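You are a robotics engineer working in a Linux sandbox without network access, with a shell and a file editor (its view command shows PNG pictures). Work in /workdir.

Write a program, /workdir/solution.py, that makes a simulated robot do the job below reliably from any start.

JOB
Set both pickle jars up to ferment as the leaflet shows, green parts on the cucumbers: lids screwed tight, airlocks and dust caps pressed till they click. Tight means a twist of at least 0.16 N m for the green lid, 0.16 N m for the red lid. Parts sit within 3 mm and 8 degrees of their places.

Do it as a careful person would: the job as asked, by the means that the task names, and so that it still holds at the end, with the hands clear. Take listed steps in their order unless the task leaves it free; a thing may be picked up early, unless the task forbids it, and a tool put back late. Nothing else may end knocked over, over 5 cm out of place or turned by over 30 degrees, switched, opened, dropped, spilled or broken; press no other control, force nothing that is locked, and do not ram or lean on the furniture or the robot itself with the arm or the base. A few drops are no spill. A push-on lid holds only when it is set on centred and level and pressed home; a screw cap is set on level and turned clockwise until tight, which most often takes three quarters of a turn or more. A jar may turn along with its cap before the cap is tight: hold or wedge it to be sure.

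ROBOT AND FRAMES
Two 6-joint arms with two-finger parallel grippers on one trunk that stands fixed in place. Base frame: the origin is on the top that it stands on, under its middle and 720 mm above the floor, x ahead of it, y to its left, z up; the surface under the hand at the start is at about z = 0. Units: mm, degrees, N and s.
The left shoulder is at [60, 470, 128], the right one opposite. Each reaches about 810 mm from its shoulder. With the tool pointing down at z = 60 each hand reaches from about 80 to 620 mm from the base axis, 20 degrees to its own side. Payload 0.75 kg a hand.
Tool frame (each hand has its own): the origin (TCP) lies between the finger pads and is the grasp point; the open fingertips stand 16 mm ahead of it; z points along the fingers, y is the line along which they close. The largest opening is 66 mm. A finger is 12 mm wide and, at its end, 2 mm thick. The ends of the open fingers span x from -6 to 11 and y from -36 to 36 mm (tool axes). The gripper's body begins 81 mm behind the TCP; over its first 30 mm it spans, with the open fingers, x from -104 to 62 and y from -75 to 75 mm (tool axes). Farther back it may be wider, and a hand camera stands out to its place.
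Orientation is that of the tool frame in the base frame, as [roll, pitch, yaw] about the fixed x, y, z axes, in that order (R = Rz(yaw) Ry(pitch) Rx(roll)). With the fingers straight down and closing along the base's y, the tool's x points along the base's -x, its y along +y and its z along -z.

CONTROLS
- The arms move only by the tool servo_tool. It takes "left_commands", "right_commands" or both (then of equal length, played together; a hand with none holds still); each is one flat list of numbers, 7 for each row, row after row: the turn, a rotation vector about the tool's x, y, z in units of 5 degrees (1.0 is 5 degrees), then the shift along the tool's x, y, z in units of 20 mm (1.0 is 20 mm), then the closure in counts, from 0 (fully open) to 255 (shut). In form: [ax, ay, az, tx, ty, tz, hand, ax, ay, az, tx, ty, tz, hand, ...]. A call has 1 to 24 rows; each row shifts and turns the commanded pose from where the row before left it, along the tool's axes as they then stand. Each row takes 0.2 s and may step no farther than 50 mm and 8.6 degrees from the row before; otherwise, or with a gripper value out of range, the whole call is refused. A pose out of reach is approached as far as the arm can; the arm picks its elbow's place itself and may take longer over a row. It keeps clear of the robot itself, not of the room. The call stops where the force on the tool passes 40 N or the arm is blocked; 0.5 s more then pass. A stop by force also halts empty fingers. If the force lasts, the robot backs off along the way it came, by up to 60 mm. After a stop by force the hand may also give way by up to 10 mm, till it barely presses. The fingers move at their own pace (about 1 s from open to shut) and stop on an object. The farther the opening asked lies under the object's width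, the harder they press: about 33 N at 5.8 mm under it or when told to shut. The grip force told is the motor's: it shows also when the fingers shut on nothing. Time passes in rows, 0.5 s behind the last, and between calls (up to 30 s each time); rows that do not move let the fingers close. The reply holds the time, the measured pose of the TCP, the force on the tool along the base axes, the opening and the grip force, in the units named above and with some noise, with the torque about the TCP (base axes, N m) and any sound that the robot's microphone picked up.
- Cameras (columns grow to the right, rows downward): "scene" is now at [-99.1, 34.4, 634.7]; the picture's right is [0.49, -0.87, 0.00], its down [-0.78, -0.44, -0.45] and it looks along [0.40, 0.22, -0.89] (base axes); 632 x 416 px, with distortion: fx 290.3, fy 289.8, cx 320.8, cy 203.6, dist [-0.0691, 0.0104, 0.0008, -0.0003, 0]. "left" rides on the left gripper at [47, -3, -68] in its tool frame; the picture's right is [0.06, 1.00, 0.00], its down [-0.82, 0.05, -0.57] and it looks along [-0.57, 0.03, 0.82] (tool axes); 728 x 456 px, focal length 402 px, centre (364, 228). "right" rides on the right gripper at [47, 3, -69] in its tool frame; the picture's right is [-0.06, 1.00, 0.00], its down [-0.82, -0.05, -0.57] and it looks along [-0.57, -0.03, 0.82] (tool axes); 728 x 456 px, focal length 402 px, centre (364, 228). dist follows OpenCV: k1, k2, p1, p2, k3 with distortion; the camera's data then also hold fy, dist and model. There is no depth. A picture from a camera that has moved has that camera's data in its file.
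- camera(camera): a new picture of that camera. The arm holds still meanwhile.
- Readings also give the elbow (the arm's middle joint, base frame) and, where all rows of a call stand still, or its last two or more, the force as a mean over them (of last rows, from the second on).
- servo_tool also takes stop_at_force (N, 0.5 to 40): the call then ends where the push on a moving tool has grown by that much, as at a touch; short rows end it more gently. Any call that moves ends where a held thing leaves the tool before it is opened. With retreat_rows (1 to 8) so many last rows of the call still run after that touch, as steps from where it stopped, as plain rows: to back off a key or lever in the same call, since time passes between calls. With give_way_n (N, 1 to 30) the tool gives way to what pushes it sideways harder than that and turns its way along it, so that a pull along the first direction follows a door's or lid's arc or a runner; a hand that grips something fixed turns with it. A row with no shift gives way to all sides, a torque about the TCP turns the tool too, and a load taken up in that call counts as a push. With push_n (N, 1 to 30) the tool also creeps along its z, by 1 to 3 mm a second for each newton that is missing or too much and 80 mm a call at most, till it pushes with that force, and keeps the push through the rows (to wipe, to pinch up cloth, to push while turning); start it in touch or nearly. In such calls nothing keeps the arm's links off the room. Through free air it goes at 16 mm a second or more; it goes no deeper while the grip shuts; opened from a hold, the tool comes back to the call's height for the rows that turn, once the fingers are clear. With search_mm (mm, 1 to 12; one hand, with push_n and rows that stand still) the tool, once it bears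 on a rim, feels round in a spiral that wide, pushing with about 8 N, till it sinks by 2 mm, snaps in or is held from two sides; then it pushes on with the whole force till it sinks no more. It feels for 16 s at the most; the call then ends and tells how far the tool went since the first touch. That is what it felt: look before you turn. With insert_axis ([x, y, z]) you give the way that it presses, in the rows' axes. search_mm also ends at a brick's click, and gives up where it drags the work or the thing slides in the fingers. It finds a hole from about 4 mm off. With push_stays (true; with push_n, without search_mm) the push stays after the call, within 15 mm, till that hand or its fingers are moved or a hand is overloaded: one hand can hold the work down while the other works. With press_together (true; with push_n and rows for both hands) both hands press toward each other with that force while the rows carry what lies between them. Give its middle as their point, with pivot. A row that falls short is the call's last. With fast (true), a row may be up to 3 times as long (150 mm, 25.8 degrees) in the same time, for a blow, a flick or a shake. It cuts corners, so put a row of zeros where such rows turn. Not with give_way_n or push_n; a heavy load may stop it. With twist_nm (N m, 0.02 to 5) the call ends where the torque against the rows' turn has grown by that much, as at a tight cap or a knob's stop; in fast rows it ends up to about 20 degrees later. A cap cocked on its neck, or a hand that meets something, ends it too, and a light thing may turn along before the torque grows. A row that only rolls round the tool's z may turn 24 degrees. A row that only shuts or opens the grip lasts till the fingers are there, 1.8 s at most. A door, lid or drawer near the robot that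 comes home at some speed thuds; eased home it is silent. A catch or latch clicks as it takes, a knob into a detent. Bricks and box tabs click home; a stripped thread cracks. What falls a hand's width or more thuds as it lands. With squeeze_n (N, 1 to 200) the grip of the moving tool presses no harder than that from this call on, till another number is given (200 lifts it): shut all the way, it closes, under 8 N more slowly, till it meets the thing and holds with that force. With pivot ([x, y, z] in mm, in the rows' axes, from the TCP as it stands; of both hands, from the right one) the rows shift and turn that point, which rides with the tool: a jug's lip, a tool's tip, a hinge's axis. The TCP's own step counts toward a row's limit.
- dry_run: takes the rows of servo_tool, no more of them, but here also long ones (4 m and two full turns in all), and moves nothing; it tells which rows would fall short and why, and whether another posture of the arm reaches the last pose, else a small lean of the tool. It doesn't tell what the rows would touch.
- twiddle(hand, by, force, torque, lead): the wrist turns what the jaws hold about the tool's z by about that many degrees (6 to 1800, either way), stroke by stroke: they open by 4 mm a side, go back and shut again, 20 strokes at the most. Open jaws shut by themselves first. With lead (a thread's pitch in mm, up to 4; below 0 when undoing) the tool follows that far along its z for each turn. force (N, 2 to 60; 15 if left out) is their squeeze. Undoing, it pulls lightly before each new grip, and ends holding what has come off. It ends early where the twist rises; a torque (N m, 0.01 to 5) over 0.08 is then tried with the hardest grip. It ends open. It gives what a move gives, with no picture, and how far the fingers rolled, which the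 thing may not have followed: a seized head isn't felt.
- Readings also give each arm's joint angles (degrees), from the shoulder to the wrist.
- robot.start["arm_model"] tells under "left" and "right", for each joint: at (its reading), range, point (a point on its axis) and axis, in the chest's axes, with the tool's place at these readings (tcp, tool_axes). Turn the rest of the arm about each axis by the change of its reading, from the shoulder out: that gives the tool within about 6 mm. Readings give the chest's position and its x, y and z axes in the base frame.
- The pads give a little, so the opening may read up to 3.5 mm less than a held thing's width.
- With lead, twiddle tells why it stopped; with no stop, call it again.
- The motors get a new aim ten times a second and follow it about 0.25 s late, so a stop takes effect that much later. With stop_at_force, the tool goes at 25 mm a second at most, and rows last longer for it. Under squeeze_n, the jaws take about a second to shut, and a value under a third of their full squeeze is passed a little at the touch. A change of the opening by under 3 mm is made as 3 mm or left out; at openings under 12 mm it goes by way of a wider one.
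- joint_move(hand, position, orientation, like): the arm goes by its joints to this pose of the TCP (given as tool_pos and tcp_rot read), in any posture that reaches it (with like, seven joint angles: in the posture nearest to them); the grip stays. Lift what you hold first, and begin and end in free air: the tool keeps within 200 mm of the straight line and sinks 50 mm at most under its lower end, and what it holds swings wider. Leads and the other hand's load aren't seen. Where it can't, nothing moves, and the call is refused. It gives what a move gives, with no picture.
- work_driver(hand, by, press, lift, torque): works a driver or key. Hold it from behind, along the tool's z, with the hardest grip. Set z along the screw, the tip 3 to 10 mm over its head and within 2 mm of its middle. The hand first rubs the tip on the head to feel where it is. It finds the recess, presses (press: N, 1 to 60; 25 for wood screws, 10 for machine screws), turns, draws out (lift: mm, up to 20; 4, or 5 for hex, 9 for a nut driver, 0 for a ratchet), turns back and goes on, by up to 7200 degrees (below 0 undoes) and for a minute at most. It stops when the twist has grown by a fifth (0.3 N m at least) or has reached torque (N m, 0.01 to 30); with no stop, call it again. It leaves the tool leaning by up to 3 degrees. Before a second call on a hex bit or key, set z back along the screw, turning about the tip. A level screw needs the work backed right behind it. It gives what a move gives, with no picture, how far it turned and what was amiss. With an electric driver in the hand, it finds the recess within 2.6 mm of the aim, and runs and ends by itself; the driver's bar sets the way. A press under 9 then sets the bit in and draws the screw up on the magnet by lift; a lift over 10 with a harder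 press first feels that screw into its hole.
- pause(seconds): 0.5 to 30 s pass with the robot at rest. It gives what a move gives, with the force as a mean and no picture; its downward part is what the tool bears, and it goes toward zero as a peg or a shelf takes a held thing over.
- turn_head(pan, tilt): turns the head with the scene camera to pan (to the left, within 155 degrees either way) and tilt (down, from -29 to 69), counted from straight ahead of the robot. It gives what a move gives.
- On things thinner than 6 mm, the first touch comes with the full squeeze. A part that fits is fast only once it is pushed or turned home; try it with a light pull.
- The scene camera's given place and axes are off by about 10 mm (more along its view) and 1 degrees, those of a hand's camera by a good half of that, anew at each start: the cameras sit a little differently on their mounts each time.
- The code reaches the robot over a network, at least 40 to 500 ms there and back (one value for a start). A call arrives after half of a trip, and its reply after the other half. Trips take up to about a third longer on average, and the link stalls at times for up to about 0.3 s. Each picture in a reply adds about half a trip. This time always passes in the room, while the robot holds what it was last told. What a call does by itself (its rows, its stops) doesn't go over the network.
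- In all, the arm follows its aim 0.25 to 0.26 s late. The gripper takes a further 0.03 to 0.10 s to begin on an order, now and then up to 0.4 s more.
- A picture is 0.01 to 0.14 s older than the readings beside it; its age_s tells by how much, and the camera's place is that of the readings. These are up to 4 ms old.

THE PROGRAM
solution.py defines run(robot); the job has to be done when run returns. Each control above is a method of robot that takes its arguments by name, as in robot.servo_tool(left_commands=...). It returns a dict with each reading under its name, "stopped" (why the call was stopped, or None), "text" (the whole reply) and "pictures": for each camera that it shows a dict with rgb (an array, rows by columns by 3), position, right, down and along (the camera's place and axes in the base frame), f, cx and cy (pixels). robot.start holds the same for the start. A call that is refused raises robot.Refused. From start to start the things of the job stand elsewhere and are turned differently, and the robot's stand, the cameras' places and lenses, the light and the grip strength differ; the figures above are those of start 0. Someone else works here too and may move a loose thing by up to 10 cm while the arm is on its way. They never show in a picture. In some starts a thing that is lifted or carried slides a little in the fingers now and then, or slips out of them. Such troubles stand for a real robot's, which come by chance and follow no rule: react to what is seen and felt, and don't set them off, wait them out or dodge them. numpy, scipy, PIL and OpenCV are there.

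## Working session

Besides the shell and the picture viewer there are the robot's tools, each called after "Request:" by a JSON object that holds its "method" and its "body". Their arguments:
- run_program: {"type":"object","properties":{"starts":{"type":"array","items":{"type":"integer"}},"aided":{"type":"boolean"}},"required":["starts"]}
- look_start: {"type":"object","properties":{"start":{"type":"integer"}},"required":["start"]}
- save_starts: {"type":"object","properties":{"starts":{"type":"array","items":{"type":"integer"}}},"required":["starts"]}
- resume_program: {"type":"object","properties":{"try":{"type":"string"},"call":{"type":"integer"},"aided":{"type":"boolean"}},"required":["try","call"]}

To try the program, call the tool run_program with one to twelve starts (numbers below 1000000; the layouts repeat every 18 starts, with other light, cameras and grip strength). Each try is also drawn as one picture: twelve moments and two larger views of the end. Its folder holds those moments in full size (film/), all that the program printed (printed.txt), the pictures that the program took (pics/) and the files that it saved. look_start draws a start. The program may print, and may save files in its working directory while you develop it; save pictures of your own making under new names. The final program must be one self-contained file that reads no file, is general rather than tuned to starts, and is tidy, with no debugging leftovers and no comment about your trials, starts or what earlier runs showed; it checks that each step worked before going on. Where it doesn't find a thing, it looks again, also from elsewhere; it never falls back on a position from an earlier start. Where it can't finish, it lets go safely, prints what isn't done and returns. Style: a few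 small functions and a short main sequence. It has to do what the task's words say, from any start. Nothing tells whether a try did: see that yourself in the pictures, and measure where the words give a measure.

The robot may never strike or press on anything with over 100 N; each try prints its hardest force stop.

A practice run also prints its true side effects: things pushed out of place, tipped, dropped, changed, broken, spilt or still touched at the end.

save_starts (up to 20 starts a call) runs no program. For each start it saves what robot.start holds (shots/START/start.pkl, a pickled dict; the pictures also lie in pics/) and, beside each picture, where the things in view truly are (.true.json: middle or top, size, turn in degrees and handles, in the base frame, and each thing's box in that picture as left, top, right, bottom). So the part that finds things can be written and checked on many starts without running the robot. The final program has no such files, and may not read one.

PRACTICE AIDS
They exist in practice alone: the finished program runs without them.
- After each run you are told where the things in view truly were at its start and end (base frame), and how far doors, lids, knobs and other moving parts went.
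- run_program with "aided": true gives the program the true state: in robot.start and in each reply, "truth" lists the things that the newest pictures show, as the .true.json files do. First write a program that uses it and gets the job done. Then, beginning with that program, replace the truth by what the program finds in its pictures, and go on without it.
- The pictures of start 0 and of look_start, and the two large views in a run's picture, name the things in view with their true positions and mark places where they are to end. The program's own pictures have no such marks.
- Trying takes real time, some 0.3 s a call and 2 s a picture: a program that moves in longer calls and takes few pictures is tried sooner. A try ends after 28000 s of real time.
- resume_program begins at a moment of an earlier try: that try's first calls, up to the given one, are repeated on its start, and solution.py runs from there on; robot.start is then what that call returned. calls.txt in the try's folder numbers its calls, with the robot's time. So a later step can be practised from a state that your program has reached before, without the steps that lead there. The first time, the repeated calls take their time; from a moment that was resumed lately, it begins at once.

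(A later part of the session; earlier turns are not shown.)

```bash
cd /workdir; sed -n 700,980p dev/core.py; cat dev/dbg2.py; cat dev/dbg.py; cat dev/mont.py
```

```text
    def see(self, thing, rise=0):
        """Looks at a thing from where the hand is. It has to be within a few millimetres of where it was."""
        picture, before = self.arm.picture(), thing.pose
        match = self.measure(thing, [picture], shifts(6, 1, rise, 4 if thing.kind in ("jar", "stand") else 0), (2, 2, 0.5 + rise / 3, 0.01, 0.01, 2))
        show(self, picture, [thing], "see")  # DEBUG
        if match < MATCH:
            thing.pose = before
            raise Failed(f"the {thing.name} is not where it should be")
        return picture


def shifts(half, step, z=0, turn=0):
    """Trial changes of a standing thing's pose."""
    return np.array([frame(shift, (0, 0, angle)) for *shift, angle in
                     grid(span(half, step), span(half, step), span(z, 1.5), span(turn, max(turn / 2, 1)))])


# ---------------------------------------------------------------- handling

def base_of(bench, part):
    """The thing that a part goes onto."""
    kind = PARTS[part.kind].base
    return next((other for other in bench.parts if (other.kind, other.colour) == (kind, part.colour)), bench.stand)


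def place_of(bench, part, height):
    """The pose of a part that high above the foot of its base."""
    side = {"green": POCKET_Y, "red": -POCKET_Y}[part.colour] if part.kind == "jar" else 0
    return base_of(bench, part).pose @ frame((0, side, height))


def hover(bench, pose, height):
    """Brings the empty hand over a place, upright and facing away from the shoulder."""
    bench.go(pointing(carry(pose, (0, 0, height)), bench.arm.bearing(pose[:3, 3])))


def pick(bench, part, attempt):
    arm, spec = bench.arm, PARTS[part.kind]

    def grasp(heading, lean):
        rise = spec.grip + 5 * abs(np.sin(np.radians(lean))) * (part.kind != "float")
        return pointing(carry(part.pose, (0, 0, rise)), heading + turn_of(part.pose)[2], lean) @ frame(-TIP)

    facing = arm.bearing(part.pose[:3, 3]) - turn_of(part.pose)[2] + 50 * attempt * (-1) ** attempt
    options = [(abs(lean) + abs(wrap(heading - facing)) / 15, grasp(heading, lean))
               for heading in range(0, 360, 90 if part.kind == "jar" else 15) for lean in LEANS]
    grip = inv(part.pose) @ bench.choose(options, 70, [part])
    bench.go(raised(part.pose @ grip, 50))
    log("PICK", part.name, "tool", turn_of(part.pose @ grip @ inv(pointing((0, 0, 0), 0))).round(), "room", bench.clearance(part.pose @ grip, [part]).round())  # DEBUG
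    bench.see(part)
    arm.settle(raised(part.pose @ grip, BULK[part.kind][-1][2] - spec.grip + 6), 1.2, TIP)
    arm.move(part.pose @ grip, 8)
    arm.settle(part.pose @ grip, 0.6, TIP)
    arm.grip(0)
    bench.held, bench.in_hand, bench.taken_at = part, inv(arm.pose) @ part.pose, part.pose
    log("  gripped", arm.opening, arm.reply["left_grip_force"], gap(arm.pose @ frame(TIP), part.pose @ grip @ frame(TIP)).round(1))  # DEBUG
    arm.move(raised(part.pose @ grip, 30), 8)
    bench.see_held()


def lower(arm, goal, tip, start, end):
    """Steps the tool down from start to end, in mm above the goal. Gives the height at which it met something."""
    free_push = -np.inf
    for step, height in enumerate(np.linspace(start, end, int((start - end) / 1.9) + 2)[1:]):
        arm.move(raised(goal, height), 4, rest=2)
        reached = gap(arm.pose @ frame(tip), goal @ frame(tip))[2]
        log("     h", height.round(1), gap(arm.pose @ frame(tip), goal @ frame(tip))[:3].round(1), arm.push)  # DEBUG
        if step < 2:
            free_push = max(free_push, arm.push)
        elif arm.push > free_push + 4 and reached > height + 0.3 or reached > height + 4.5:
            return reached
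    return None


def insert(bench, part):
    """Carries the held part to its base and lowers it in; where it meets the rim, tries again close by."""
    arm, spec = bench.arm, PARTS[part.kind]
    seat, depth = place_of(bench, part, spec.seat), spec.entry - spec.seat
    facing = arm.bearing(seat[:3, 3])
    options = []
    for turn in range(0, 360, 90 if part.kind == "jar" else 10):
        pose = seat @ frame(turn=(0, 0, turn))
        tool = pose @ inv(bench.in_hand)
        heading = np.degrees(np.arctan2(-tool[0, 1], tool[1, 1]))
        options.append((abs(turn_of(pose @ inv(part.pose))[2] if part.kind == "jar" else wrap(heading - facing)) / 10, tool))
    stack = [bench.stand] + [other for other in bench.placed if other.colour == part.colour]
    seat = bench.choose(options, depth + 20, stack) @ bench.in_hand
    bench.go(raised(seat @ inv(bench.in_hand), depth + 16))
    for hop in range(20):
        picture = bench.see_held()
        log("   around", [(t.kind, round(matched(picture, t.edges(picture.pose[:3, 3], [part]), inv(picture.pose) @ t.pose), 2)) for t in stack])  # DEBUG
        tip, angle = bench.in_hand[:3, 3], 2.4 * hop
        goal = frame(0.55 * np.sqrt(hop) * np.array([np.cos(angle), np.sin(angle), 0])) @ seat @ inv(bench.in_hand)
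        arm.settle(raised(goal, depth + 7), 0.6, tip)
        if part.kind == "float":
            end = depth + 1.5 - carry(inv(bench.in_hand), TIP + [(-5, 0, 0), (5, 0, 0)])[:, 2].min()
            met = lower(arm, goal, tip, depth + 7, end)
            if met is None:
                arm.settle(raised(goal, end), 0.4, tip)
            if met is None or met < end + 4:
                return
        else:
            met = lower(arm, goal, tip, depth + 7, -7)
            if met is None:
                raise Failed(f"the {part.name} meets nothing at its place")
            if met < min(depth / 2, 4):
                return
        log("   HOP", hop, met)  # DEBUG
        arm.move(raised(goal, depth + 12), 6)
    raise Failed(f"the {part.name} does not go in")


def let_go(bench, width, rise=45):
    """Opens the fingers a little, draws them up and opens them fully."""
    arm = bench.arm
    if bench.held:
        bench.held.pose = frame((arm.pose @ bench.in_hand)[:3, 3], (0, 0, turn_of(arm.pose @ bench.in_hand)[2]))
    pose, bench.held = arm.pose, None
    arm.move(raised(pose, 0.5), 4)
    arm.grip(width)
    arm.move(raised(pose, min(rise, arm.headroom(pose))), 8)
    arm.anchor()
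    arm.grip(66)


def check_seat(bench, part, height):
    """Looks whether the part sits that high on its base, and counts it as placed if so."""
    place, turn = place_of(bench, part, height), turn_of(part.pose)[2] if part.pose is not None else 0
    hover(bench, place, BULK[part.kind][-1][2] + 55)
    part.pose = place @ frame(turn=(0, 0, wrap(turn - turn_of(place)[2], 90) if part.kind == "jar" else 0))
    picture = bench.see(part, 6)
    miss = gap(part.pose, place)
    log("  SEAT", part.name, miss.round(1)); truth(picture, part)  # DEBUG
    if norm(miss[:2]) > 5 or abs(miss[2]) > 3.5:
        raise Failed(f"the {part.name} does not sit right")
    return miss


def press(arm, most):
    """Pushes down harder and harder, from where the tool stands. Tells whether something clicked."""
    pose = arm.pose
    for force in np.arange(6, most + 1, 2):
        if "snap" in arm.sounds or "click" in arm.sounds or arm.pose[2, 3] < pose[2, 3] - 4:
            break
        arm.move(pose, 2, rest=3, force=force)
        log("     press", force, gap(arm.pose, pose)[:3].round(1), arm.push)  # DEBUG
    return "snap" in arm.sounds or "click" in arm.sounds


def click_home(bench, part):
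    """Presses a part home with the shut fingertips, unless it has clicked already."""
    arm, spec = bench.arm, PARTS[part.kind]
    if "snap" in arm.sounds or "click" in arm.sounds:
        return
    hover(bench, part.pose, BULK[part.kind][-1][2] + 55)
    bench.see(part, 3)
    goal = pointing(carry(part.pose, (0, 0, spec.face[0])), arm.bearing(part.pose[:3, 3])) @ frame(-TIP)
    start = BULK[part.kind][-1][2] - spec.face[0] + 7
    arm.grip(0)
    arm.move(raised(goal, start + 6), 12)
    arm.settle(raised(goal, start), 0.6, TIP)
    clicked = lower(arm, goal, TIP, start, -6) is not None and press(arm, 36)
    let_go(bench, 0)
    if not clicked:
        raise Failed(f"the {part.name} does not click")


def screw(bench, lid):
    """Turns the lid clockwise, stroke by stroke, until it takes well over the twist that is asked for."""
    arm, twists, firm = bench.arm, [], 0
    for _ in range(4):
        def grasp():
            return pointing(carry(lid.pose, (0, 0, PARTS["lid"].grip + TIP[2] + 1)), arm.bearing(lid.pose[:3, 3]) + 160)

        bench.go(raised(grasp(), 45))
        bench.see(lid, 4.5)
        arm.settle(raised(grasp(), 20), 1)
        arm.move(grasp(), 6)
        arm.settle(grasp(), 0.6)
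        arm.grip(0)
        if abs(arm.opening - PARTS["lid"].width) > 4:
            raise Failed(f"the {lid.name} is not in the fingers")
        goal, twist = grasp(), 0
        while arm.angles[5] > arm.limits[5, 0] + 20 and firm < 4 and twist < 2 * TIGHT:
            goal = goal @ frame(turn=(0, 0, 4 if twist > TIGHT / 2 else 8))
            goal[2, 3] = arm.pose[2, 3] - (2 if twist > TIGHT / 2 else 0.5)
            arm.move(goal, rest=2)
            twists.append(arm.twist)
            twist = arm.twist - np.median(twists[:20])
            firm += twist > 1.5 * TIGHT
            log("     turn", arm.angles[5].round(), round(twist, 2), arm.twist, gap(arm.pose, grasp())[:3].round(1), arm.push)  # DEBUG
        lid.pose = raised(lid.pose, arm.pose[2, 3] - grasp()[2, 3])
        let_go(bench, 66)
        if firm >= 4 or twist >= 2 * TIGHT:
            return
    raise Failed(f"the {lid.name} does not get tight")


def bring(bench, part, attempt):
    """Takes a loose part and sets it on its base."""
    spec, base = PARTS[part.kind], base_of(bench, part)
    if part.pose is not None:
        hover(bench, place_of(bench, part, spec.entry), 130 if part.kind == "jar" else 55)
        bench.see(base, 1.5 * (part.kind != "jar"))
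        pick(bench, part, attempt)
        bench.arm.sounds = ""
        insert(bench, part)
        if part.kind == "airlock":
            press(bench.arm, 24)
        let_go(bench, spec.width + 7)
    check_seat(bench, part, spec.seat)
    bench.placed.append(part)


def recover(bench):
    """Gets the hand free and empty, setting a held part back where it was taken from."""
    arm, part = bench.arm, bench.held
    if part and abs(arm.opening - PARTS[part.kind].width) < 4:
        arm.move(raised(arm.pose, min(35, arm.headroom(arm.pose))), 8)
        goal = bench.choose([(abs(turn_of(pose @ inv(arm.pose))[2]) / 10, pose) for pose in
                             (bench.taken_at @ frame(turn=(0, 0, turn)) @ inv(bench.in_hand) for turn in range(0, 360, 15))], 30)
        bench.go(raised(goal, 25))
        arm.settle(raised(goal, 20), 0.6, bench.in_hand[:3, 3])
        lower(arm, goal, bench.in_hand[:3, 3], 20, -8)
    let_go(bench, arm.opening + 7)


def fit_part(bench, part):
    """Does one step of the leaflet for one jar, with fresh looks and new tries after a mishap."""
    for attempt in range(5):
        try:
            if attempt:
                recover(bench)
                bench.survey()
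            if part not in bench.placed:
                bring(bench, part, attempt)
            if part.kind in FINISH:
                FINISH[part.kind](bench, part)
                check_seat(bench, part, PARTS[part.kind].home)
            return
        except (Failed, bench.robot.Refused) as mishap:
            reason = mishap
            log("MISHAP", part.name, attempt, reason)  # DEBUG
    raise Failed(f"{part.name}: {reason}")


FINISH = dict(lid=screw, airlock=click_home, cap=click_home)


def run(robot):
    bench = Bench(robot)
    bench.find_stand(Picture(robot.start["pictures"]["scene"]))
    pictures = bench.calibrate()
    bench.read_labels(pictures)
    bench.survey(pictures)
    for part in bench.parts:
        save(bench, part.name)  # DEBUG
        fit_part(bench, part)
    hover(bench, bench.board.pose @ frame((-60, 0, 0)), 330)


def log(*a):  # DEBUG
    with open("dbg.txt", "a") as f:  # DEBUG
        print(*a, file=f)  # DEBUG


def show(b, pic, things, tag):  # DEBUG
    import dbg2; dbg2.show(b, pic, things, tag)  # DEBUG
def truth(pic, part):  # DEBUG
    import dbg2; dbg2.truth(pic, part)  # DEBUG
def save(b, name):  # DEBUG
    import dbg2; dbg2.save(b, name)  # DEBUG
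import numpy as np, cv2, pickle
from numpy.linalg import inv
np.set_printoptions(suppress=True, linewidth=200, precision=2)
def log(*a):
    with open("dbg.txt","a") as f: print(*a,file=f)
cnt=[0]
def show(b,pic,things,tag=''):
    cnt[0]+=1
    im=pic.rgb[...,::-1].copy()
    for t in things:
        if t.pose is None: continue
        E=t.edges(pic.pose[:3,3],[b.held])
        if not len(E): continue
        for u in pic.project(E,inv(pic.pose)@t.pose)[0]:
            if abs(u).max()<1500: cv2.circle(im,tuple(np.round(u*16).astype(int)),12,(255,60,0),-1,cv2.LINE_AA,4)
    cv2.imwrite(f'ov{cnt[0]:03d}_{things[0].name}_{tag}.jpg'.replace(' ','_'),im)
def truth(pic,part):
    tr=getattr(pic,'truth',None)
    if not tr: return
    tr=tr['things'] if isinstance(tr,dict) else tr
    log('    TRUTH',[(t['name'].split()[-1],t['centre'],t['yaw'],t['tilt']) for t in tr if 'yaw' in t and np.hypot(*(np.array(t['centre'][:2])-part.pose[:2,3]))<30])
def save(b,name):
    r=b.robot; rep=b.arm.reply; b.robot=b.arm.robot=b.arm.reply=None
    pickle.dump(b,open(f'state_{name}.pkl'.replace(' ','_'),'wb')); b.robot=b.arm.robot=r; b.arm.reply=rep
    log('=== STEP',name,'time',rep['time_s'])
import numpy as np, cv2, pickle
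from core import *
np.set_printoptions(suppress=True, linewidth=200, precision=2)
NAMES={'cucumber jar':('jar','green'),'onion jar':('jar','red'),'green lid':('lid','green'),'red lid':('lid','red'),'green airlock':('airlock','green'),'red airlock':('airlock','red'),'green dust cap':('cap','green'),'red dust cap':('cap','red')}
LAYOUT={('jar','green'):(320,365),('jar','red'):(320,5),('weight','green'):(225,255),('weight','red'):(225,115),('lid','green'):(226,345),('lid','red'):(226,25),('airlock','green'):(295,460),('airlock','red'):(295,-90),('float','green'):(220,503),('float','red'):(220,-133),('cap','green'):(220,433),('cap','red'):(220,-63)}
def cheat(b):
    b.board.pose=frame((300,185,12)); b.stand.pose=frame((330,185,12))
    b.parts=[Thing(k,c,frame((*p,13 if k=='airlock' else 12))) for (k,c),p in LAYOUT.items()]
    return {(p.kind,p.colour):p for p in b.parts}
def draw(pic, things, sc=1, others=()):
    im=pic.rgb[...,::-1].copy(); im[pic.free==0]//=2
    im=cv2.resize(im,None,fx=sc,fy=sc,interpolation=cv2.INTER_CUBIC)
    for t in things:
        if t.pose is None: continue
        E=t.edges(pic.pose[:3,3],others)
        if not len(E): continue
        for u in pic.project(E,inv(pic.pose)@t.pose)[0]:
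            if abs(u).max()<1500: cv2.circle(im,tuple(np.round(((u+0.5)*sc-0.5)*16).astype(int)),12,(255,0,255) if t.kind in('stand','board') else (255,60,0),-1,cv2.LINE_AA,4)
    return im
cnt=[0]
def show(b,pic,things,tag=''):
    cnt[0]+=1
    im=draw(pic,things,1)
    cv2.imwrite(f'ov{cnt[0]:03d}_{tag}.jpg'.replace(' ','_'),im)
def truth(b,name):
    r=b.robot.camera(camera='scene')
    tr=r.get('truth'); 
    if tr is None: return
    tr=tr['things'] if isinstance(tr,dict) else tr
    for t in tr:
        if name in t['name']: print('   TRUTH',{k:v for k,v in t.items() if k not in('box','size')})
def truth(b,name,cam='scene'):
    r=b.robot.camera(camera=cam)
    tr=r.get('truth'); 
    if tr is None: return
    tr=tr['things'] if isinstance(tr,dict) else tr
    for t in tr:
        if name in t['name'] and (abs(t['centre'][0]-330)<60): log('   TRUTH',{k:v for k,v in t.items() if k not in('box','size')})
def own(b,t):
    m=frame((330,185,12))@inv(b.stand.pose)@t.pose
    log('   BELIEF',t.name,m[:3,3].round(1),turn_of(m).round(1))
def regist(b,old):
    for p in b.parts: p.pose=b.stand.pose@inv(old)@p.pose
import sys,cv2,numpy as np
# mont.py out cols scale files...
out,cols,sc=sys.argv[1],int(sys.argv[2]),float(sys.argv[3])
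ims=[]
for f in sys.argv[4:]:
    im=cv2.imread(f)
    if sc!=1: im=cv2.resize(im,None,fx=sc,fy=sc,interpolation=cv2.INTER_AREA if sc<1 else cv2.INTER_CUBIC)
    cv2.putText(im,f.split('/')[-1][:24],(4,im.shape[0]-6),0,0.5,(0,255,255),1)
    ims.append(im)
h=max(i.shape[0] for i in ims);w=max(i.shape[1] for i in ims)
ims=[cv2.copyMakeBorder(i,0,h-i.shape[0],0,w-i.shape[1],0) for i in ims]
while len(ims)%cols: ims.append(np.zeros_like(ims[0]))
cv2.imwrite(out,np.vstack([np.hstack(ims[i:i+cols]) for i in range(0,len(ims),cols)]))
```

View /workdir/start0/pics/000_scene.png

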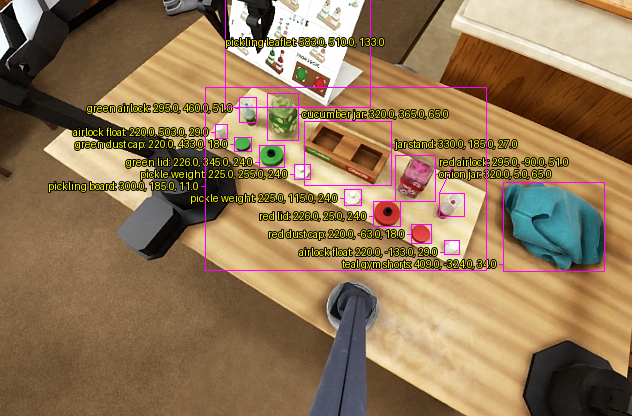

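Request:
{"method": "run_program", "body": {"starts": [1], "aided": true}}

```text
start 1: the program ran to its end; ended at 1361 s after 1111 calls; force stops 0; side effects: none; picture: runs/020_start1/film.png
truly, at the start (base frame, mm): cucumber jar middle [320.0, 365.0, 65.0], turned -90.0 degrees; pickle weight middle [225.0, 255.0, 24.0], turned -90.0 degrees; airlock float middle [220.0, 503.0, 29.0], turned -90.0 degrees; onion jar middle [320.0, 5.0, 65.0], turned -90.0 degrees; pickle weight middle [225.0, 115.0, 24.0], turned -90.0 degrees; airlock float middle [220.0, -133.0, 29.0], turned -90.0 degrees; green lid middle [226.0, 345.0, 24.0], turned -90.0 degrees; green airlock middle [295.0, 460.0, 51.0], turned -90.0 degrees; green dust cap middle [220.0, 433.0, 18.0], turned -90.0 degrees; red lid middle [226.0, 25.0, 24.0], turned -90.0 degrees; red airlock middle [295.0, -90.0, 51.0], turned -90.0 degrees; red dust cap middle [220.0, -63.0, 18.0], turned -90.0 degrees; teal gym shorts middle [409.0, -324.0, 34.0], its own corners (two of the hem, then the upper outer ends) [[363.0, -314.0, 1.0], [372.0, -443.0, 1.0], [476.0, -442.0, 5.0], [502.0, -294.0, 2.0]], the middle of its top edge [429.0, -400.0, 1.0], 18% lying open; jar stand middle [330.0, 185.0, 27.0], turned -90.0 degrees; pickling board middle [300.0, 185.0, 11.0], turned -90.0 degrees; pickling leaflet middle [543.0, 540.0, 133.0], turned -91.0 degrees
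truly, at the end (base frame, mm): cucumber jar middle [333.0, 238.0, 75.0], turned -93.0 degrees; airlock float middle [331.0, 240.0, 182.0], turned -139.0 degrees; onion jar middle [332.0, 129.0, 75.0], turned -93.0 degrees; airlock float middle [332.0, 129.0, 182.0], turned -70.0 degrees; green lid middle [333.0, 238.0, 126.0], turned 126.0 degrees; green airlock middle [333.0, 238.0, 166.0], turned -133.0 degrees; green dust cap middle [333.0, 238.0, 203.0], turned -120.0 degrees; red lid middle [332.0, 129.0, 126.0], turned -164.0 degrees; red airlock middle [332.0, 129.0, 166.0], turned -71.0 degrees; red dust cap middle [332.0, 129.0, 203.0], turned -68.0 degrees; teal gym shorts middle [409.0, -324.0, 34.0], its own corners (two of the hem, then the upper outer ends) [[363.0, -314.0, 1.0], [372.0, -443.0, 1.0], [476.0, -442.0, 5.0], [502.0, -294.0, 2.0]], the middle of its top edge [429.0, -400.0, 1.0], 18% lying open; jar stand middle [333.0, 184.0, 27.0], turned -91.0 degrees; pickling board middle [300.0, 185.0, 11.0], turned -90.0 degrees
```

```bash
cd /workdir/runs/020_start1; ls | head -100; cat printed.txt; wc dbg.txt; grep -n -E "STEP|MISHAP|HOP|SEAT|HEARD|STOP|FOUND|calib|labels|PICK" dbg.txt
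```

```text
calls.txt
dbg.txt
film
film.png
ov001_stand_see.jpg
ov002_green_jar_see.jpg
ov003_green_jar_held.jpg
ov004_green_jar_held.jpg
ov005_green_jar_see.jpg
ov006_stand_see.jpg
ov007_red_jar_see.jpg
ov008_red_jar_held.jpg
ov009_red_jar_held.jpg
ov010_red_jar_see.jpg
ov011_green_jar_see.jpg
ov012_green_weight_see.jpg
ov013_green_weight_held.jpg
ov014_green_weight_held.jpg
ov015_green_weight_see.jpg
ov016_red_jar_see.jpg
ov017_red_weight_see.jpg
ov018_red_weight_held.jpg
ov019_red_weight_held.jpg
ov020_red_weight_see.jpg
ov021_green_jar_see.jpg
ov022_green_lid_see.jpg
ov023_green_lid_held.jpg
ov024_green_lid_held.jpg
ov025_green_lid_held.jpg
ov026_green_lid_held.jpg
ov027_green_lid_see.jpg
ov028_green_lid_see.jpg
ov029_green_lid_see.jpg
ov030_green_lid_see.jpg
ov031_red_jar_see.jpg
ov032_red_lid_see.jpg
ov033_red_lid_held.jpg
ov034_red_lid_held.jpg
ov035_red_lid_see.jpg
ov036_red_lid_see.jpg
ov037_red_lid_see.jpg
ov038_red_lid_see.jpg
ov039_green_lid_see.jpg
ov040_green_airlock_see.jpg
ov041_green_airlock_held.jpg
ov042_green_airlock_held.jpg
ov043_green_airlock_see.jpg
ov044_green_airlock_see.jpg
ov045_red_lid_see.jpg
ov046_red_airlock_see.jpg
ov047_red_airlock_held.jpg
ov048_red_airlock_held.jpg
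ov049_red_airlock_see.jpg
ov050_red_airlock_see.jpg
ov051_green_airlock_see.jpg
ov052_green_float_see.jpg
ov053_green_float_held.jpg
ov054_green_float_held.jpg
ov055_green_float_see.jpg
ov056_red_airlock_see.jpg
ov057_red_float_see.jpg
ov058_red_float_held.jpg
ov059_red_float_held.jpg
ov060_red_float_see.jpg
ov061_green_airlock_see.jpg
ov062_green_cap_see.jpg
ov063_green_cap_held.jpg
ov064_green_cap_held.jpg
ov065_green_cap_held.jpg
ov066_green_cap_held.jpg
ov067_green_cap_held.jpg
ov068_green_cap_held.jpg
ov069_green_cap_held.jpg
ov070_green_cap_held.jpg
ov071_green_cap_held.jpg
ov072_green_cap_held.jpg
ov073_green_cap_held.jpg
ov074_green_cap_held.jpg
ov075_green_cap_held.jpg
ov076_green_cap_held.jpg
ov077_green_cap_held.jpg
ov078_green_cap_held.jpg
ov079_green_cap_held.jpg
ov080_green_cap_held.jpg
ov081_green_cap_held.jpg
ov082_green_cap_held.jpg
ov083_green_cap_held.jpg
ov084_green_airlock_see.jpg
ov085_green_cap_see.jpg
ov086_green_cap_held.jpg
ov087_green_cap_held.jpg
ov088_green_cap_see.jpg
ov089_green_cap_see.jpg
ov090_green_cap_see.jpg
ov091_red_airlock_see.jpg
ov092_red_cap_see.jpg
ov093_red_cap_held.jpg
ov094_red_cap_held.jpg
ov095_red_cap_see.jpg
ov096_red_cap_see.jpg
  858  7475 45048 dbg.txt
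4:calib [ -0.2    0.21   3.77  -0.77  -0.11  -0.03   0.03  -0.     0.02   0.02  -0.     1.64 -18.98   0.44   1.38 -22.23   0.37   0.02] [0.98 0.97 0.97]
5:calib [ -0.    -0.02   3.42  -0.63  -1.13   0.12   0.     0.     0.    -0.07  -0.01   3.85 -19.26  -0.58   4.09 -20.84  -0.71  -0.01] [0.98 0.97 0.99 0.98 0.95]
6:calib [ -0.17   0.24   3.47  -0.72  -1.34   0.18   0.06  -0.01   0.04  -0.1   -0.01   2.84 -19.32  -0.81   2.95 -21.29  -0.9   -0.11] [0.98 0.97 1.   0.98 0.96 0.9  0.99]
7:calib [ -0.15   0.25   3.42  -0.72  -1.3    0.23  -0.    -0.01  -0.01  -0.13  -0.01   3.05 -19.18  -0.76   3.12 -21.02  -0.84  -0.19] [0.98 0.97 1.   0.98 0.96 0.9  0.99 0.99 0.81]
8:calib [ -0.19   0.3    3.45  -0.75  -1.32   0.22   0.09  -0.02   0.05  -0.13  -0.01   2.79 -19.11  -0.8    2.85 -20.64  -0.88  -0.29] [0.98 0.97 1.   0.98 0.95 0.9  0.99 1.   0.81 0.93 1.  ]
10:labels 162.3291778564453
13:FOUND green jar [319.4 359.4  11.8] -2.0 0.51 0.88
15:FOUND red jar [312.3  -0.3  12.3] -1.0 0.43 0.92
17:FOUND green cap [219.  428.7  11.6] 0.0 0.77 0.99
19:FOUND red cap [210.4 -66.5  12.1] -0.0 0.81 0.98
21:FOUND green lid [224.5 341.7  11.8] -0.0 0.73 0.98
23:FOUND red lid [218.   21.4  12.1] -0.0 0.81 1.0
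25:FOUND green weight [218.6 111.4  12. ] -0.0 0.73 0.83
27:FOUND red weight [221.2 251.4  11.8] 0.0 0.71 0.96
29:FOUND green airlock [295.  454.2  11.3] -0.0 0.57 0.97
31:FOUND red airlock [285.4 -95.2  12.3] 0.0 0.45 0.85
33:FOUND green float [220.3 498.9  11.6] -0.0 0.74 0.98
35:FOUND red float [ 209.1 -136.6   12.1] 0.0 0.66 0.96
36:=== STEP green jar time 51.5
38:PICK green jar tool [-0.  0. -2.] room 34.0
65:  SEAT green jar [-0.6  0.7 -0.   0.   0.  -1.9]
67:=== STEP red jar time 108.7
69:PICK red jar tool [  0.   0. -91.] room 52.0
96:  SEAT red jar [1.  0.9 0.  0.  0.  0. ]
98:=== STEP green weight time 163.3
100:PICK green weight tool [  0.  -0. 165.] room 9.0
130:  SEAT green weight [ 0.2  0.7  0.3  0.  -0.   0. ]
132:=== STEP red weight time 222.0
134:PICK red weight tool [   0.   -0. -165.] room 10.0
165:  SEAT red weight [ 0.6  0.5  0.4 -0.  -0.   0. ]
167:=== STEP green lid time 277.6
169:PICK green lid tool [-0.  0. 15.] room 19.0
186:   HOP 0 6.647559275337144
197:   HOP 1 6.648603881923222
213:  SEAT green lid [ 0.1 -0.2 -0.6  0.   0.  -0. ]
282:  SEAT green lid [ 2.  -1.1 -0.3  0.   0.  -0. ]
284:=== STEP red lid time 459.4
286:PICK red lid tool [  0.  -0. -75.] room 22.0
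307:  SEAT red lid [ 0.3  0.1 -0.6  0.   0.  -0. ]
375:  SEAT red lid [ 0.8 -1.4 -0.1  0.   0.   0. ]
377:=== STEP green airlock time 623.0
379:PICK green airlock tool [ 0.  0. -0.] room 51.0
403:      HEARD snap
406:  SEAT green airlock [ 0.3  0.3 -0.4  0.   0.  -0. ]
409:  SEAT green airlock [ 0.1  0.4  0.5  0.   0.  -0. ]
411:=== STEP red airlock time 672.5
413:PICK red airlock tool [-11. -14. -74.] room 38.0
440:      HEARD snap
443:  SEAT red airlock [ 0.1  0.1 -0.3  0.   0.   0. ]
446:  SEAT red airlock [0.  0.5 0.4 0.  0.  0. ]
448:=== STEP green float time 737.7
450:PICK green float tool [ 0. -0. 15.] room 18.0
482:  SEAT green float [-0.8  2.6 -1.6 -0.  -0.   0. ]
484:=== STEP red float time 798.8
486:PICK red float tool [-16. -21. -74.] room 36.0
517:  SEAT red float [ 0.4  0.2 -0.8 -0.   0.   0.1]
519:=== STEP green cap time 865.2
521:PICK green cap tool [ -0.  -0. -15.] room 22.0
538:   HOP 0 5.221981230060578
549:   HOP 1 5.032796823137801
560:   HOP 2 5.504314213763422
571:   HOP 3 5.283755373264313
582:   HOP 4 3.9093112706200372
592:   HOP 5 6.457368411916434
604:   HOP 6 4.11140743713031
615:   HOP 7 6.016820592245608
626:   HOP 8 5.407520487449915
637:   HOP 9 5.2307341557894915
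648:   HOP 10 5.073138058811935
659:   HOP 11 5.202911799847783
670:   HOP 12 5.555407179244867
681:   HOP 13 5.310291708850002
692:   HOP 14 5.314148947824663
704:   HOP 15 5.487525663804149
716:   HOP 16 5.074088167194162
727:   HOP 17 5.19558461252069
739:   HOP 18 4.879300751120695
751:   HOP 19 4.769579180657075
752:MISHAP green cap 0 the green cap does not go in
768:FOUND green cap [219.  429.   11.7] 0.0 0.77 0.99
770:FOUND red cap [211.1 -66.5  11.7] -0.0 0.76 0.97
772:PICK green cap tool [ -0.   0. -30.] room 18.0
794:  SEAT green cap [ 0.4 -0.1 -0.4 -0.  -0.  -0. ]
810:      HEARD snap
813:  SEAT green cap [-0.1  0.  -0.4 -0.  -0.  -0.1]
815:=== STEP red cap time 1267.7
817:PICK red cap tool [  0.  -0. -75.] room 68.0
840:  SEAT red cap [ 0.4  0.6 -0.5  0.   0.  -0. ]
854:      HEARD snap
857:  SEAT red cap [-0.2  0.5 -0.5  0.  -0.  -0. ]
```

View /workdir/runs/020_start1/film.png

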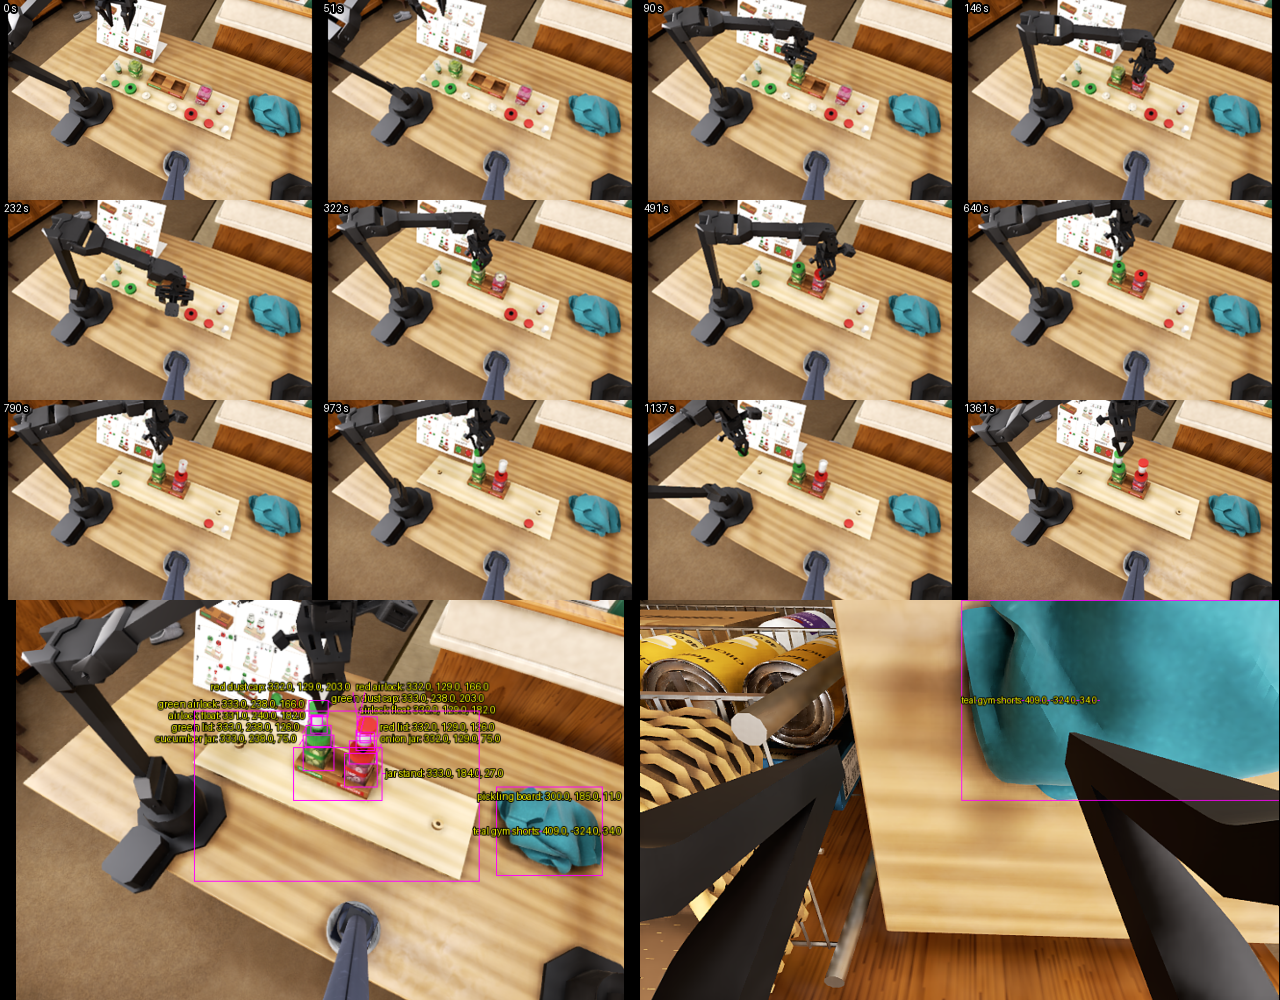

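```bash
cd /workdir/runs/020_start1; ls -la --time-style=full-iso dbg.txt ov001* ov096* calls.txt film.png; sed -n 36,135p dbg.txt
```

```text
-rw-r--r-- 1 agent agent   25340 1970-01-01 00:00:00.000000000 +0000 calls.txt
-rw-r--r-- 1 agent agent   45048 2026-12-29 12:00:18.992713466 +0000 dbg.txt
-rw-r--r-- 1 agent agent 1818734 1970-01-01 00:00:00.000000000 +0000 film.png
-rw-r--r-- 1 agent agent   98424 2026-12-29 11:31:03.683712925 +0000 ov001_stand_see.jpg
-rw-r--r-- 1 agent agent   84932 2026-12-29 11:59:42.526539627 +0000 ov096_red_cap_see.jpg
=== STEP green jar time 51.5
   measure stand [-0.41 -0.15  0.18  0.   -0.   -0.09] [0.96]
PICK green jar tool [-0.  0. -2.] room 34.0
   measure green jar [-0.97 -1.37 -0.09  0.    0.    1.12] [0.8]
   settle 1 [-1.15 -0.59 -1.96  0.18  0.12  0.1 ]
   settle 2 [-0.47  0.52  0.14 -0.11 -0.1   0.21]
  gripped 57.8 27.2 [ 0.4 -0.1 -0.2 -0.2 -0.  -0. ]
   measure green jar [-0.48  0.28  0.41  0.28  0.21  0.39] [0.76]
   in hand [ 4.37  0.61 83.7 ] [ -0.2  -0.5 -57.3] 57.8
   measure green jar [-0.07 -0.13  0.   -0.08  0.04  0.24] [0.76]
   in hand [ 4.43  0.47 83.7 ] [ -0.3  -0.4 -57.3] 57.8
   around [('stand', np.float64(0.52))]
   settle 3 [ 0.45 -0.57  1.11 -0.05 -0.06  0.05]
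     h 25.1 [ 0.2  0.3 26.2] -4.11
     h 23.2 [-0.4 -0.1 22.1] -1.73
     h 21.3 [-0.2  1.  21. ] -2.17
     h 19.4 [-0.2  0.4 18.4] -2.24
     h 17.6 [-0.3  0.5 18.1] -2.05
     h 15.7 [-0.8  0.  15. ] -2.15
     h 13.8 [-0.5 -0.6 13.3] -1.96
     h 11.9 [-1.   0.  11.6] -2.43
     h 10.0 [-0.6 -0.2  9.9] -2.14
     h 8.1 [-0.5  0.1  8.8] -2.04
     h 6.2 [-0.6  0.   6.3] -1.98
     h 4.3 [-0.3  0.1  3.5] -2.0
     h 2.4 [-0.8  0.3  2. ] -1.9
     h 0.6 [-0.8  0.1  0.5] -0.71
     h -1.3 [-0.2 -0.1  0.3] 11.36
   measure green jar [-0.61  0.74 -0.    0.    0.   -1.66] [0.87]
  SEAT green jar [-0.6  0.7 -0.   0.   0.  -1.9]
    TRUTH [('jar', [329.0, 241.0, 75.0], -91.0, 0)]
=== STEP red jar time 108.7
   measure stand [ 0.74  0.25  0.16 -0.   -0.   -0.08] [0.97]
PICK red jar tool [  0.   0. -91.] room 52.0
   measure red jar [ 0.31 -0.67  0.31  0.    0.   -0.14] [0.84]
   settle 2 [ 0.7  -0.2  -1.86  0.18  0.16  0.25]
   settle 5 [ 0.28  0.62 -0.53  0.18 -0.24 -0.13]
  gripped 57.8 27.0 [-0.2 -0.2 -0.8 -0.2  0.3  0. ]
   measure red jar [-0.7   0.05  0.59  0.3   0.38 -0.03] [0.75]
   in hand [ 4.01 -0.13 82.95] [ -0.5   0.1 -57.3] 57.8
   measure red jar [ 0.02 -0.47  0.04 -0.28  0.02 -0.63] [0.74]
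   in hand [ 3.53 -0.1  82.91] [ -0.2   0.1 -57.3] 57.8
   around [('stand', np.float64(0.4))]
   settle 4 [ 0.03  0.44  0.21 -0.08  0.03  0.24]
     h 25.1 [-0.   0.1 24.7] -3.35
     h 23.2 [ 0.5  0.8 22.9] -2.03
     h 21.3 [ 0.3  0.4 21.7] -2.08
     h 19.4 [-0.5  0.6 19. ] -1.94
     h 17.6 [-0.4  0.6 16.6] -2.73
     h 15.7 [-0.1  0.3 15.5] -2.15
     h 13.8 [-0.5  0.2 13.5] -2.2
     h 11.9 [ 0.1 -0.4 11.4] -2.15
     h 10.0 [ 0.  -0.4 10. ] -2.05
     h 8.1 [-0.3 -0.2  8. ] -2.09
     h 6.2 [-0.2 -0.1  4.6] -2.41
     h 4.3 [-0.4  0.7  3.9] -3.01
     h 2.4 [1.  0.3 1.5] -2.27
     h 0.6 [0.8 0.3 0.6] 2.57
     h -1.3 [0.9 0.  0.6] 6.87
   measure red jar [ 0.99  0.87  0.04  0.    0.   -0.14] [0.8]
  SEAT red jar [1.  0.9 0.  0.  0.  0. ]
    TRUTH [('jar', [331.0, 131.0, 75.0], -89.0, 0)]
=== STEP green weight time 163.3
   measure green jar [ 0.37 -0.11 -0.17  0.    0.   -0.16] [0.88]
PICK green weight tool [  0.  -0. 165.] room 9.0
   measure green weight [ 1.72 -1.11  0.24 -0.    0.    0.09] [0.74]
   settle 1 [ 0.84  0.3   0.62 -0.04  0.01 -0.14]
   settle 1 [-0.17  0.26  1.16 -0.28 -0.14 -0.31]
  gripped 12.5 27.2 [-0.1  0.7 -0.7  0.1  0.2  0.3]
   measure green weight [-0.05  0.68  0.42  0.43  0.94  0.  ] [0.79]
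   in hand [ 3.57 -0.02 26.65] [  0.8   0.1 -57.3] 12.5
   measure green weight [ 0.18 -0.08 -0.2   0.43  0.34 -0.  ] [0.67]
   in hand [ 3.37  0.03 26.84] [  0.3  -0.  -57.3] 12.5
   around [('stand', np.float64(0.46)), ('jar', np.float64(0.56))]
   settle 3 [-0.44  0.33  0.14 -0.13 -0.21 -0.29]
     h 30.1 [ 0.5 -0.4 30. ] 0.36
     h 28.3 [-0.1 -0.  27. ] 0.44
     h 26.4 [ 0.1 -0.1 26.9] 0.32
     h 24.6 [-0.1  0.1 23.8] 1.08
     h 22.7 [-0.2 -0.1 22. ] -0.01
     h 20.9 [ 0.3 -0.3 20.3] 0.51
     h 19.0 [-0.7  0.3 18.6] 0.93
     h 17.1 [-0.2 -0.3 16.7] 1.08
     h 15.3 [-0.  -0.5 15.9] 1.44
     h 13.4 [ 0.5 -0.5 13.6] 1.36
     h 11.6 [ 0.6 -1.2 12. ] 1.31
     h 9.7 [ 0.9 -0.1  9.8] 0.61
     h 7.9 [ 0.1 -0.2  8.1] 0.55
     h 6.0 [ 0.3 -0.2  6.9] 1.03
     h 4.1 [ 0.6 -0.2  3.8] 1.42
     h 2.3 [ 0.1 -0.1  2.1] 0.77
     h 0.4 [ 0.5 -0.   0.5] 1.35
     h -1.4 [ 0.5 -0.3 -0.3] 4.9
   measure green weight [ 0.16  0.71  0.29  0.   -0.    0.  ] [0.86]
  SEAT green weight [ 0.2  0.7  0.3  0.  -0.   0. ]
    TRUTH [('jar', [329.0, 241.0, 75.0], -91.0, 0), ('weight', [330.0, 241.0, 114.0], 65.0, 0)]
=== STEP red weight time 222.0
   measure red jar [ 0.21 -0.1   0.12  0.    0.   -0.53] [0.78]
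PICK red weight tool [   0.   -0. -165.] room 10.0
   measure red weight [ 1.36 -0.64  0.4  -0.    0.    0.13] [0.75]
```

```bash
cd /workdir/runs/020_start1; sed -n 167,284p dbg.txt
```

```text
=== STEP green lid time 277.6
   measure green jar [-0.27  0.06  0.51  0.    0.    0.58] [0.8]
PICK green lid tool [-0.  0. 15.] room 19.0
   measure green lid [-0.23 -1.7  -0.4   0.    0.   -0.15] [0.89]
   settle 1 [-0.25  0.89  0.3  -0.22 -0.32 -0.19]
   settle 0 [-0.46 -0.21  0.16 -0.02 -0.03  0.1 ]
  gripped 57.4 27.1 [ 0.5  0.5 -0.6  0.1  0.  -0.3]
   measure green lid [-0.03  0.35 -0.09  0.27 -0.02 -0.01] [0.72]
   in hand [ 4.08  0.03 18.33] [  0.1  -0.1 -57.3] 57.4
   measure green lid [-0.01  0.02  0.05  0.06  0.03 -0.  ] [0.71]
   in hand [ 4.1   0.04 18.27] [  0.   -0.2 -57.3] 57.4
   around [('stand', np.float64(0.44)), ('jar', np.float64(0.36)), ('weight', 0)]
   settle 2 [ 0.41 -0.15  0.86 -0.21 -0.17 -0.01]
     h 13.2 [ 2.1  0.7 13.7] 0.82
     h 11.3 [-0.3  0.1 11.1] 1.04
     h 9.5 [-0.3 -0.1  9.4] 0.97
     h 7.7 [ 0.8 -0.   8.6] 1.44
     h 5.8 [0.4 0.2 6.7] 4.48
     h 4.0 [ 0.6 -0.3  6.6] 8.26
   HOP 0 6.647559275337144
   measure green lid [-0.08  0.03  0.05  0.21  0.59  0.  ] [0.72]
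   in hand [ 4.18  0.01 18.23] [ -0.5   0.  -57.3] 57.4
   around [('stand', np.float64(0.49)), ('jar', np.float64(0.4)), ('weight', 0)]
   settle 2 [0.22 0.06 1.29 0.03 0.03 0.12]
     h 13.2 [-1.   0.1 13.7] 0.49
     h 11.3 [-0.4  0.  11.9] 1.44
     h 9.5 [0.4 0.5 9.6] 1.3
     h 7.7 [0.1 0.3 8.8] 1.75
     h 5.8 [ 0.2 -0.   6.8] 2.29
     h 4.0 [ 0.5 -0.7  6.6] 9.56
   HOP 1 6.648603881923222
   measure green lid [-0.02  0.01  0.01  0.03  0.13 -0.  ] [0.71]
   in hand [ 4.2  -0.   18.21] [ -0.7   0.1 -57.3] 57.4
   around [('stand', np.float64(0.45)), ('jar', np.float64(0.28)), ('weight', 0)]
   settle 2 [ 0.24  0.02 -0.23 -0.   -0.11  0.05]
     h 13.2 [-0.5  0.3 12.6] 1.47
     h 11.3 [-0.1  0.2 12.3] 1.41
     h 9.5 [0.1 0.  9.4] 1.76
     h 7.7 [0.3 0.1 8.1] 1.28
     h 5.8 [-0.   0.4  6.7] 1.14
     h 4.0 [-0.1  0.3  4.2] 1.47
     h 2.2 [0.1 0.1 2.9] 1.66
     h 0.3 [-0.1  0.4  0.2] 1.5
     h -1.5 [-0.1  0.3 -1. ] 3.11
     h -3.3 [ 0.1  0.2 -1. ] 9.19
   measure green lid [ 0.14 -0.2  -0.6   0.    0.   -0.02] [0.92]
  SEAT green lid [ 0.1 -0.2 -0.6  0.   0.  -0. ]
    TRUTH [('jar', [329.0, 241.0, 75.0], -91.0, 0), ('weight', [330.0, 241.0, 114.0], 65.0, 0), ('lid', [329.0, 241.0, 131.0], -142.0, 0)]
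   measure green lid [ 0.95 -1.05  0.02 -0.    0.   -0.01] [0.93]
   settle 1 [ 0.64 -0.52 -0.43  0.14  0.34 -0.19]
   settle 0 [-0.36  0.4   0.22  0.16  0.3  -0.11]
     turn 153.0 0.0 0.07 [-0.4 -0.9 -1.2] 4.33
     turn 145.0 -0.02 0.03 [-0.3 -0.7 -1.4] 2.98
     turn 138.0 0.0 0.07 [-0.5 -0.8 -1.5] 2.63
     turn 130.0 0.03 0.1 [-0.8 -0.8 -1.6] 8.32
     turn 122.0 -0.03 0.04 [-0.8 -0.8 -1.7] 8.2
     turn 113.0 -0.01 0.06 [-0.7 -0.7 -1.8] 5.9
     turn 106.0 0.05 0.12 [-0.8 -0.6 -2. ] 9.11
     turn 98.0 0.04 0.11 [-0.8 -0.5 -2.1] 6.98
     turn 90.0 0.02 0.09 [-0.8 -0.5 -2.1] 2.25
     turn 82.0 0.0 0.08 [-0.7 -0.5 -2.4] 1.64
     turn 74.0 0.0 0.07 [-0.6 -0.5 -2.5] 6.46
     turn 66.0 -0.05 0.02 [-0.3 -0.3 -2.6] 6.96
     turn 58.0 -0.02 0.05 [-0.2 -0.3 -2.7] 8.04
     turn 50.0 0.04 0.11 [-0.  -0.2 -3.1] 7.89
     turn 42.0 -0.03 0.04 [ 0.1 -0.1 -3.1] 7.67
     turn 34.0 -0.02 0.05 [ 0.2  0.  -3.2] 7.27
     turn 26.0 0.0 0.07 [ 0.3  0.1 -3.3] 6.7
     turn 18.0 0.0 0.07 [ 0.4  0.1 -3.4] 7.61
     turn 10.0 -0.07 0.0 [ 0.5  0.1 -3.4] 6.16
     turn 1.0 -0.04 0.03 [ 0.4  0.1 -3.5] 5.4
     turn -7.0 -0.07 0.0 [ 0.3 -0.1 -3.6] 7.2
     turn -14.0 0.0 0.07 [ 0.3 -0.1 -3.6] 7.35
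     turn -23.0 -0.01 0.06 [ 0.2  0.1 -3.6] 6.12
     turn -31.0 -0.02 0.05 [ 0.2 -0.1 -3.7] 8.56
     turn -38.0 -0.01 0.06 [ 0.2 -0.1 -3.7] 8.24
     turn -47.0 -0.03 0.04 [ 0.3  0.1 -3.9] 6.92
     turn -54.0 -0.02 0.05 [ 0.2  0.  -3.9] 5.18
     turn -63.0 -0.03 0.04 [ 0.1 -0.1 -4. ] 5.48
     turn -70.0 -0.05 0.02 [ 0.3  0.2 -4.1] 5.15
     turn -78.0 -0.01 0.06 [ 0.6  0.2 -4.4] 10.67
     turn -87.0 -0.03 0.04 [ 0.5  0.  -4.4] 9.63
     turn -94.0 -0.01 0.06 [ 0.5  0.  -4.5] 6.5
     turn -102.0 0.0 0.07 [ 0.5  0.  -4.6] 6.88
     turn -110.0 -0.03 0.04 [ 0.5  0.  -4.6] 5.54
     turn -119.0 -0.04 0.03 [ 0.4  0.  -4.7] 5.38
     turn -126.0 -0.02 0.05 [ 0.4  0.  -4.8] 4.49
     turn -135.0 -0.07 0.0 [ 0.4  0.  -4.9] 4.46
     turn -142.0 -0.02 0.05 [ 0.3  0.  -4.8] 4.77
     turn -151.0 -0.02 0.05 [ 0.2  0.  -4.9] 3.92
     turn -159.0 -0.03 0.04 [ 0.2 -0.1 -5. ] 4.89
   measure green lid [ 1.06 -0.77  1.17  0.    0.    0.01] [0.9]
   settle 3 [-0.24 -0.18 -1.11  0.16  0.14  0.11]
   settle 1 [ 0.16 -0.47 -1.05  0.18  0.1   0.19]
     turn 153.0 -0.07 0.0 [-0.6  0.1  1. ] -3.74
     turn 145.0 -0.02 0.05 [-0.6 -0.   0.8] -1.02
     turn 137.0 -0.05 0.02 [-0.6  0.1  0.7] 0.41
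     turn 129.0 -0.04 0.03 [-0.5 -0.   0.6] 4.99
     turn 121.0 -0.06 0.01 [-0.6 -0.   0.5] 1.12
     turn 113.0 -0.04 0.03 [-0.5 -0.2  0.4] 4.9
     turn 105.0 -0.04 0.03 [-0.6 -0.1  0.4] 1.75
     turn 98.0 -0.02 0.05 [-0.6 -0.   0.3] 3.4
     turn 89.0 -0.01 0.06 [-0.6  0.1  0.2] 2.5
     turn 81.0 0.03 0.1 [-0.6  0.2  0.1] 6.52
     turn 73.0 -0.02 0.05 [-0.5  0.2  0. ] 4.32
     turn 66.0 -0.01 0.06 [-0.5  0.3 -0.1] 3.98
     turn 57.0 -0.02 0.05 [-0.7  0.2 -0.2] 3.38
     turn 50.0 0.03 0.1 [-0.6  0.3 -0.3] 4.01
     turn 42.0 0.12 0.19 [-0.5  0.4 -0.3] 1.68
     turn 38.0 0.17 0.24 [-0.3  0.2 -0.4] 10.71
     turn 35.0 0.22 0.29 [-0.2  0.2 -0.5] 8.61
     turn 31.0 0.29 0.36 [-0.2  0.2 -0.6] 5.54
     turn 27.0 0.26 0.33 [ 0.   0.4 -0.6] 5.42
     turn 24.0 0.44 0.51 [ 0.5  0.3 -0.7] 4.34
   measure green lid [ 1.98 -1.13 -0.34  0.    0.   -0.03] [0.91]
  SEAT green lid [ 2.  -1.1 -0.3  0.   0.  -0. ]
    TRUTH [('jar', [331.0, 240.0, 75.0], -94.0, 0), ('weight', [332.0, 241.0, 114.0], 63.0, 0), ('lid', [331.0, 240.0, 126.0], 125.0, 0)]
=== STEP red lid time 459.4
```

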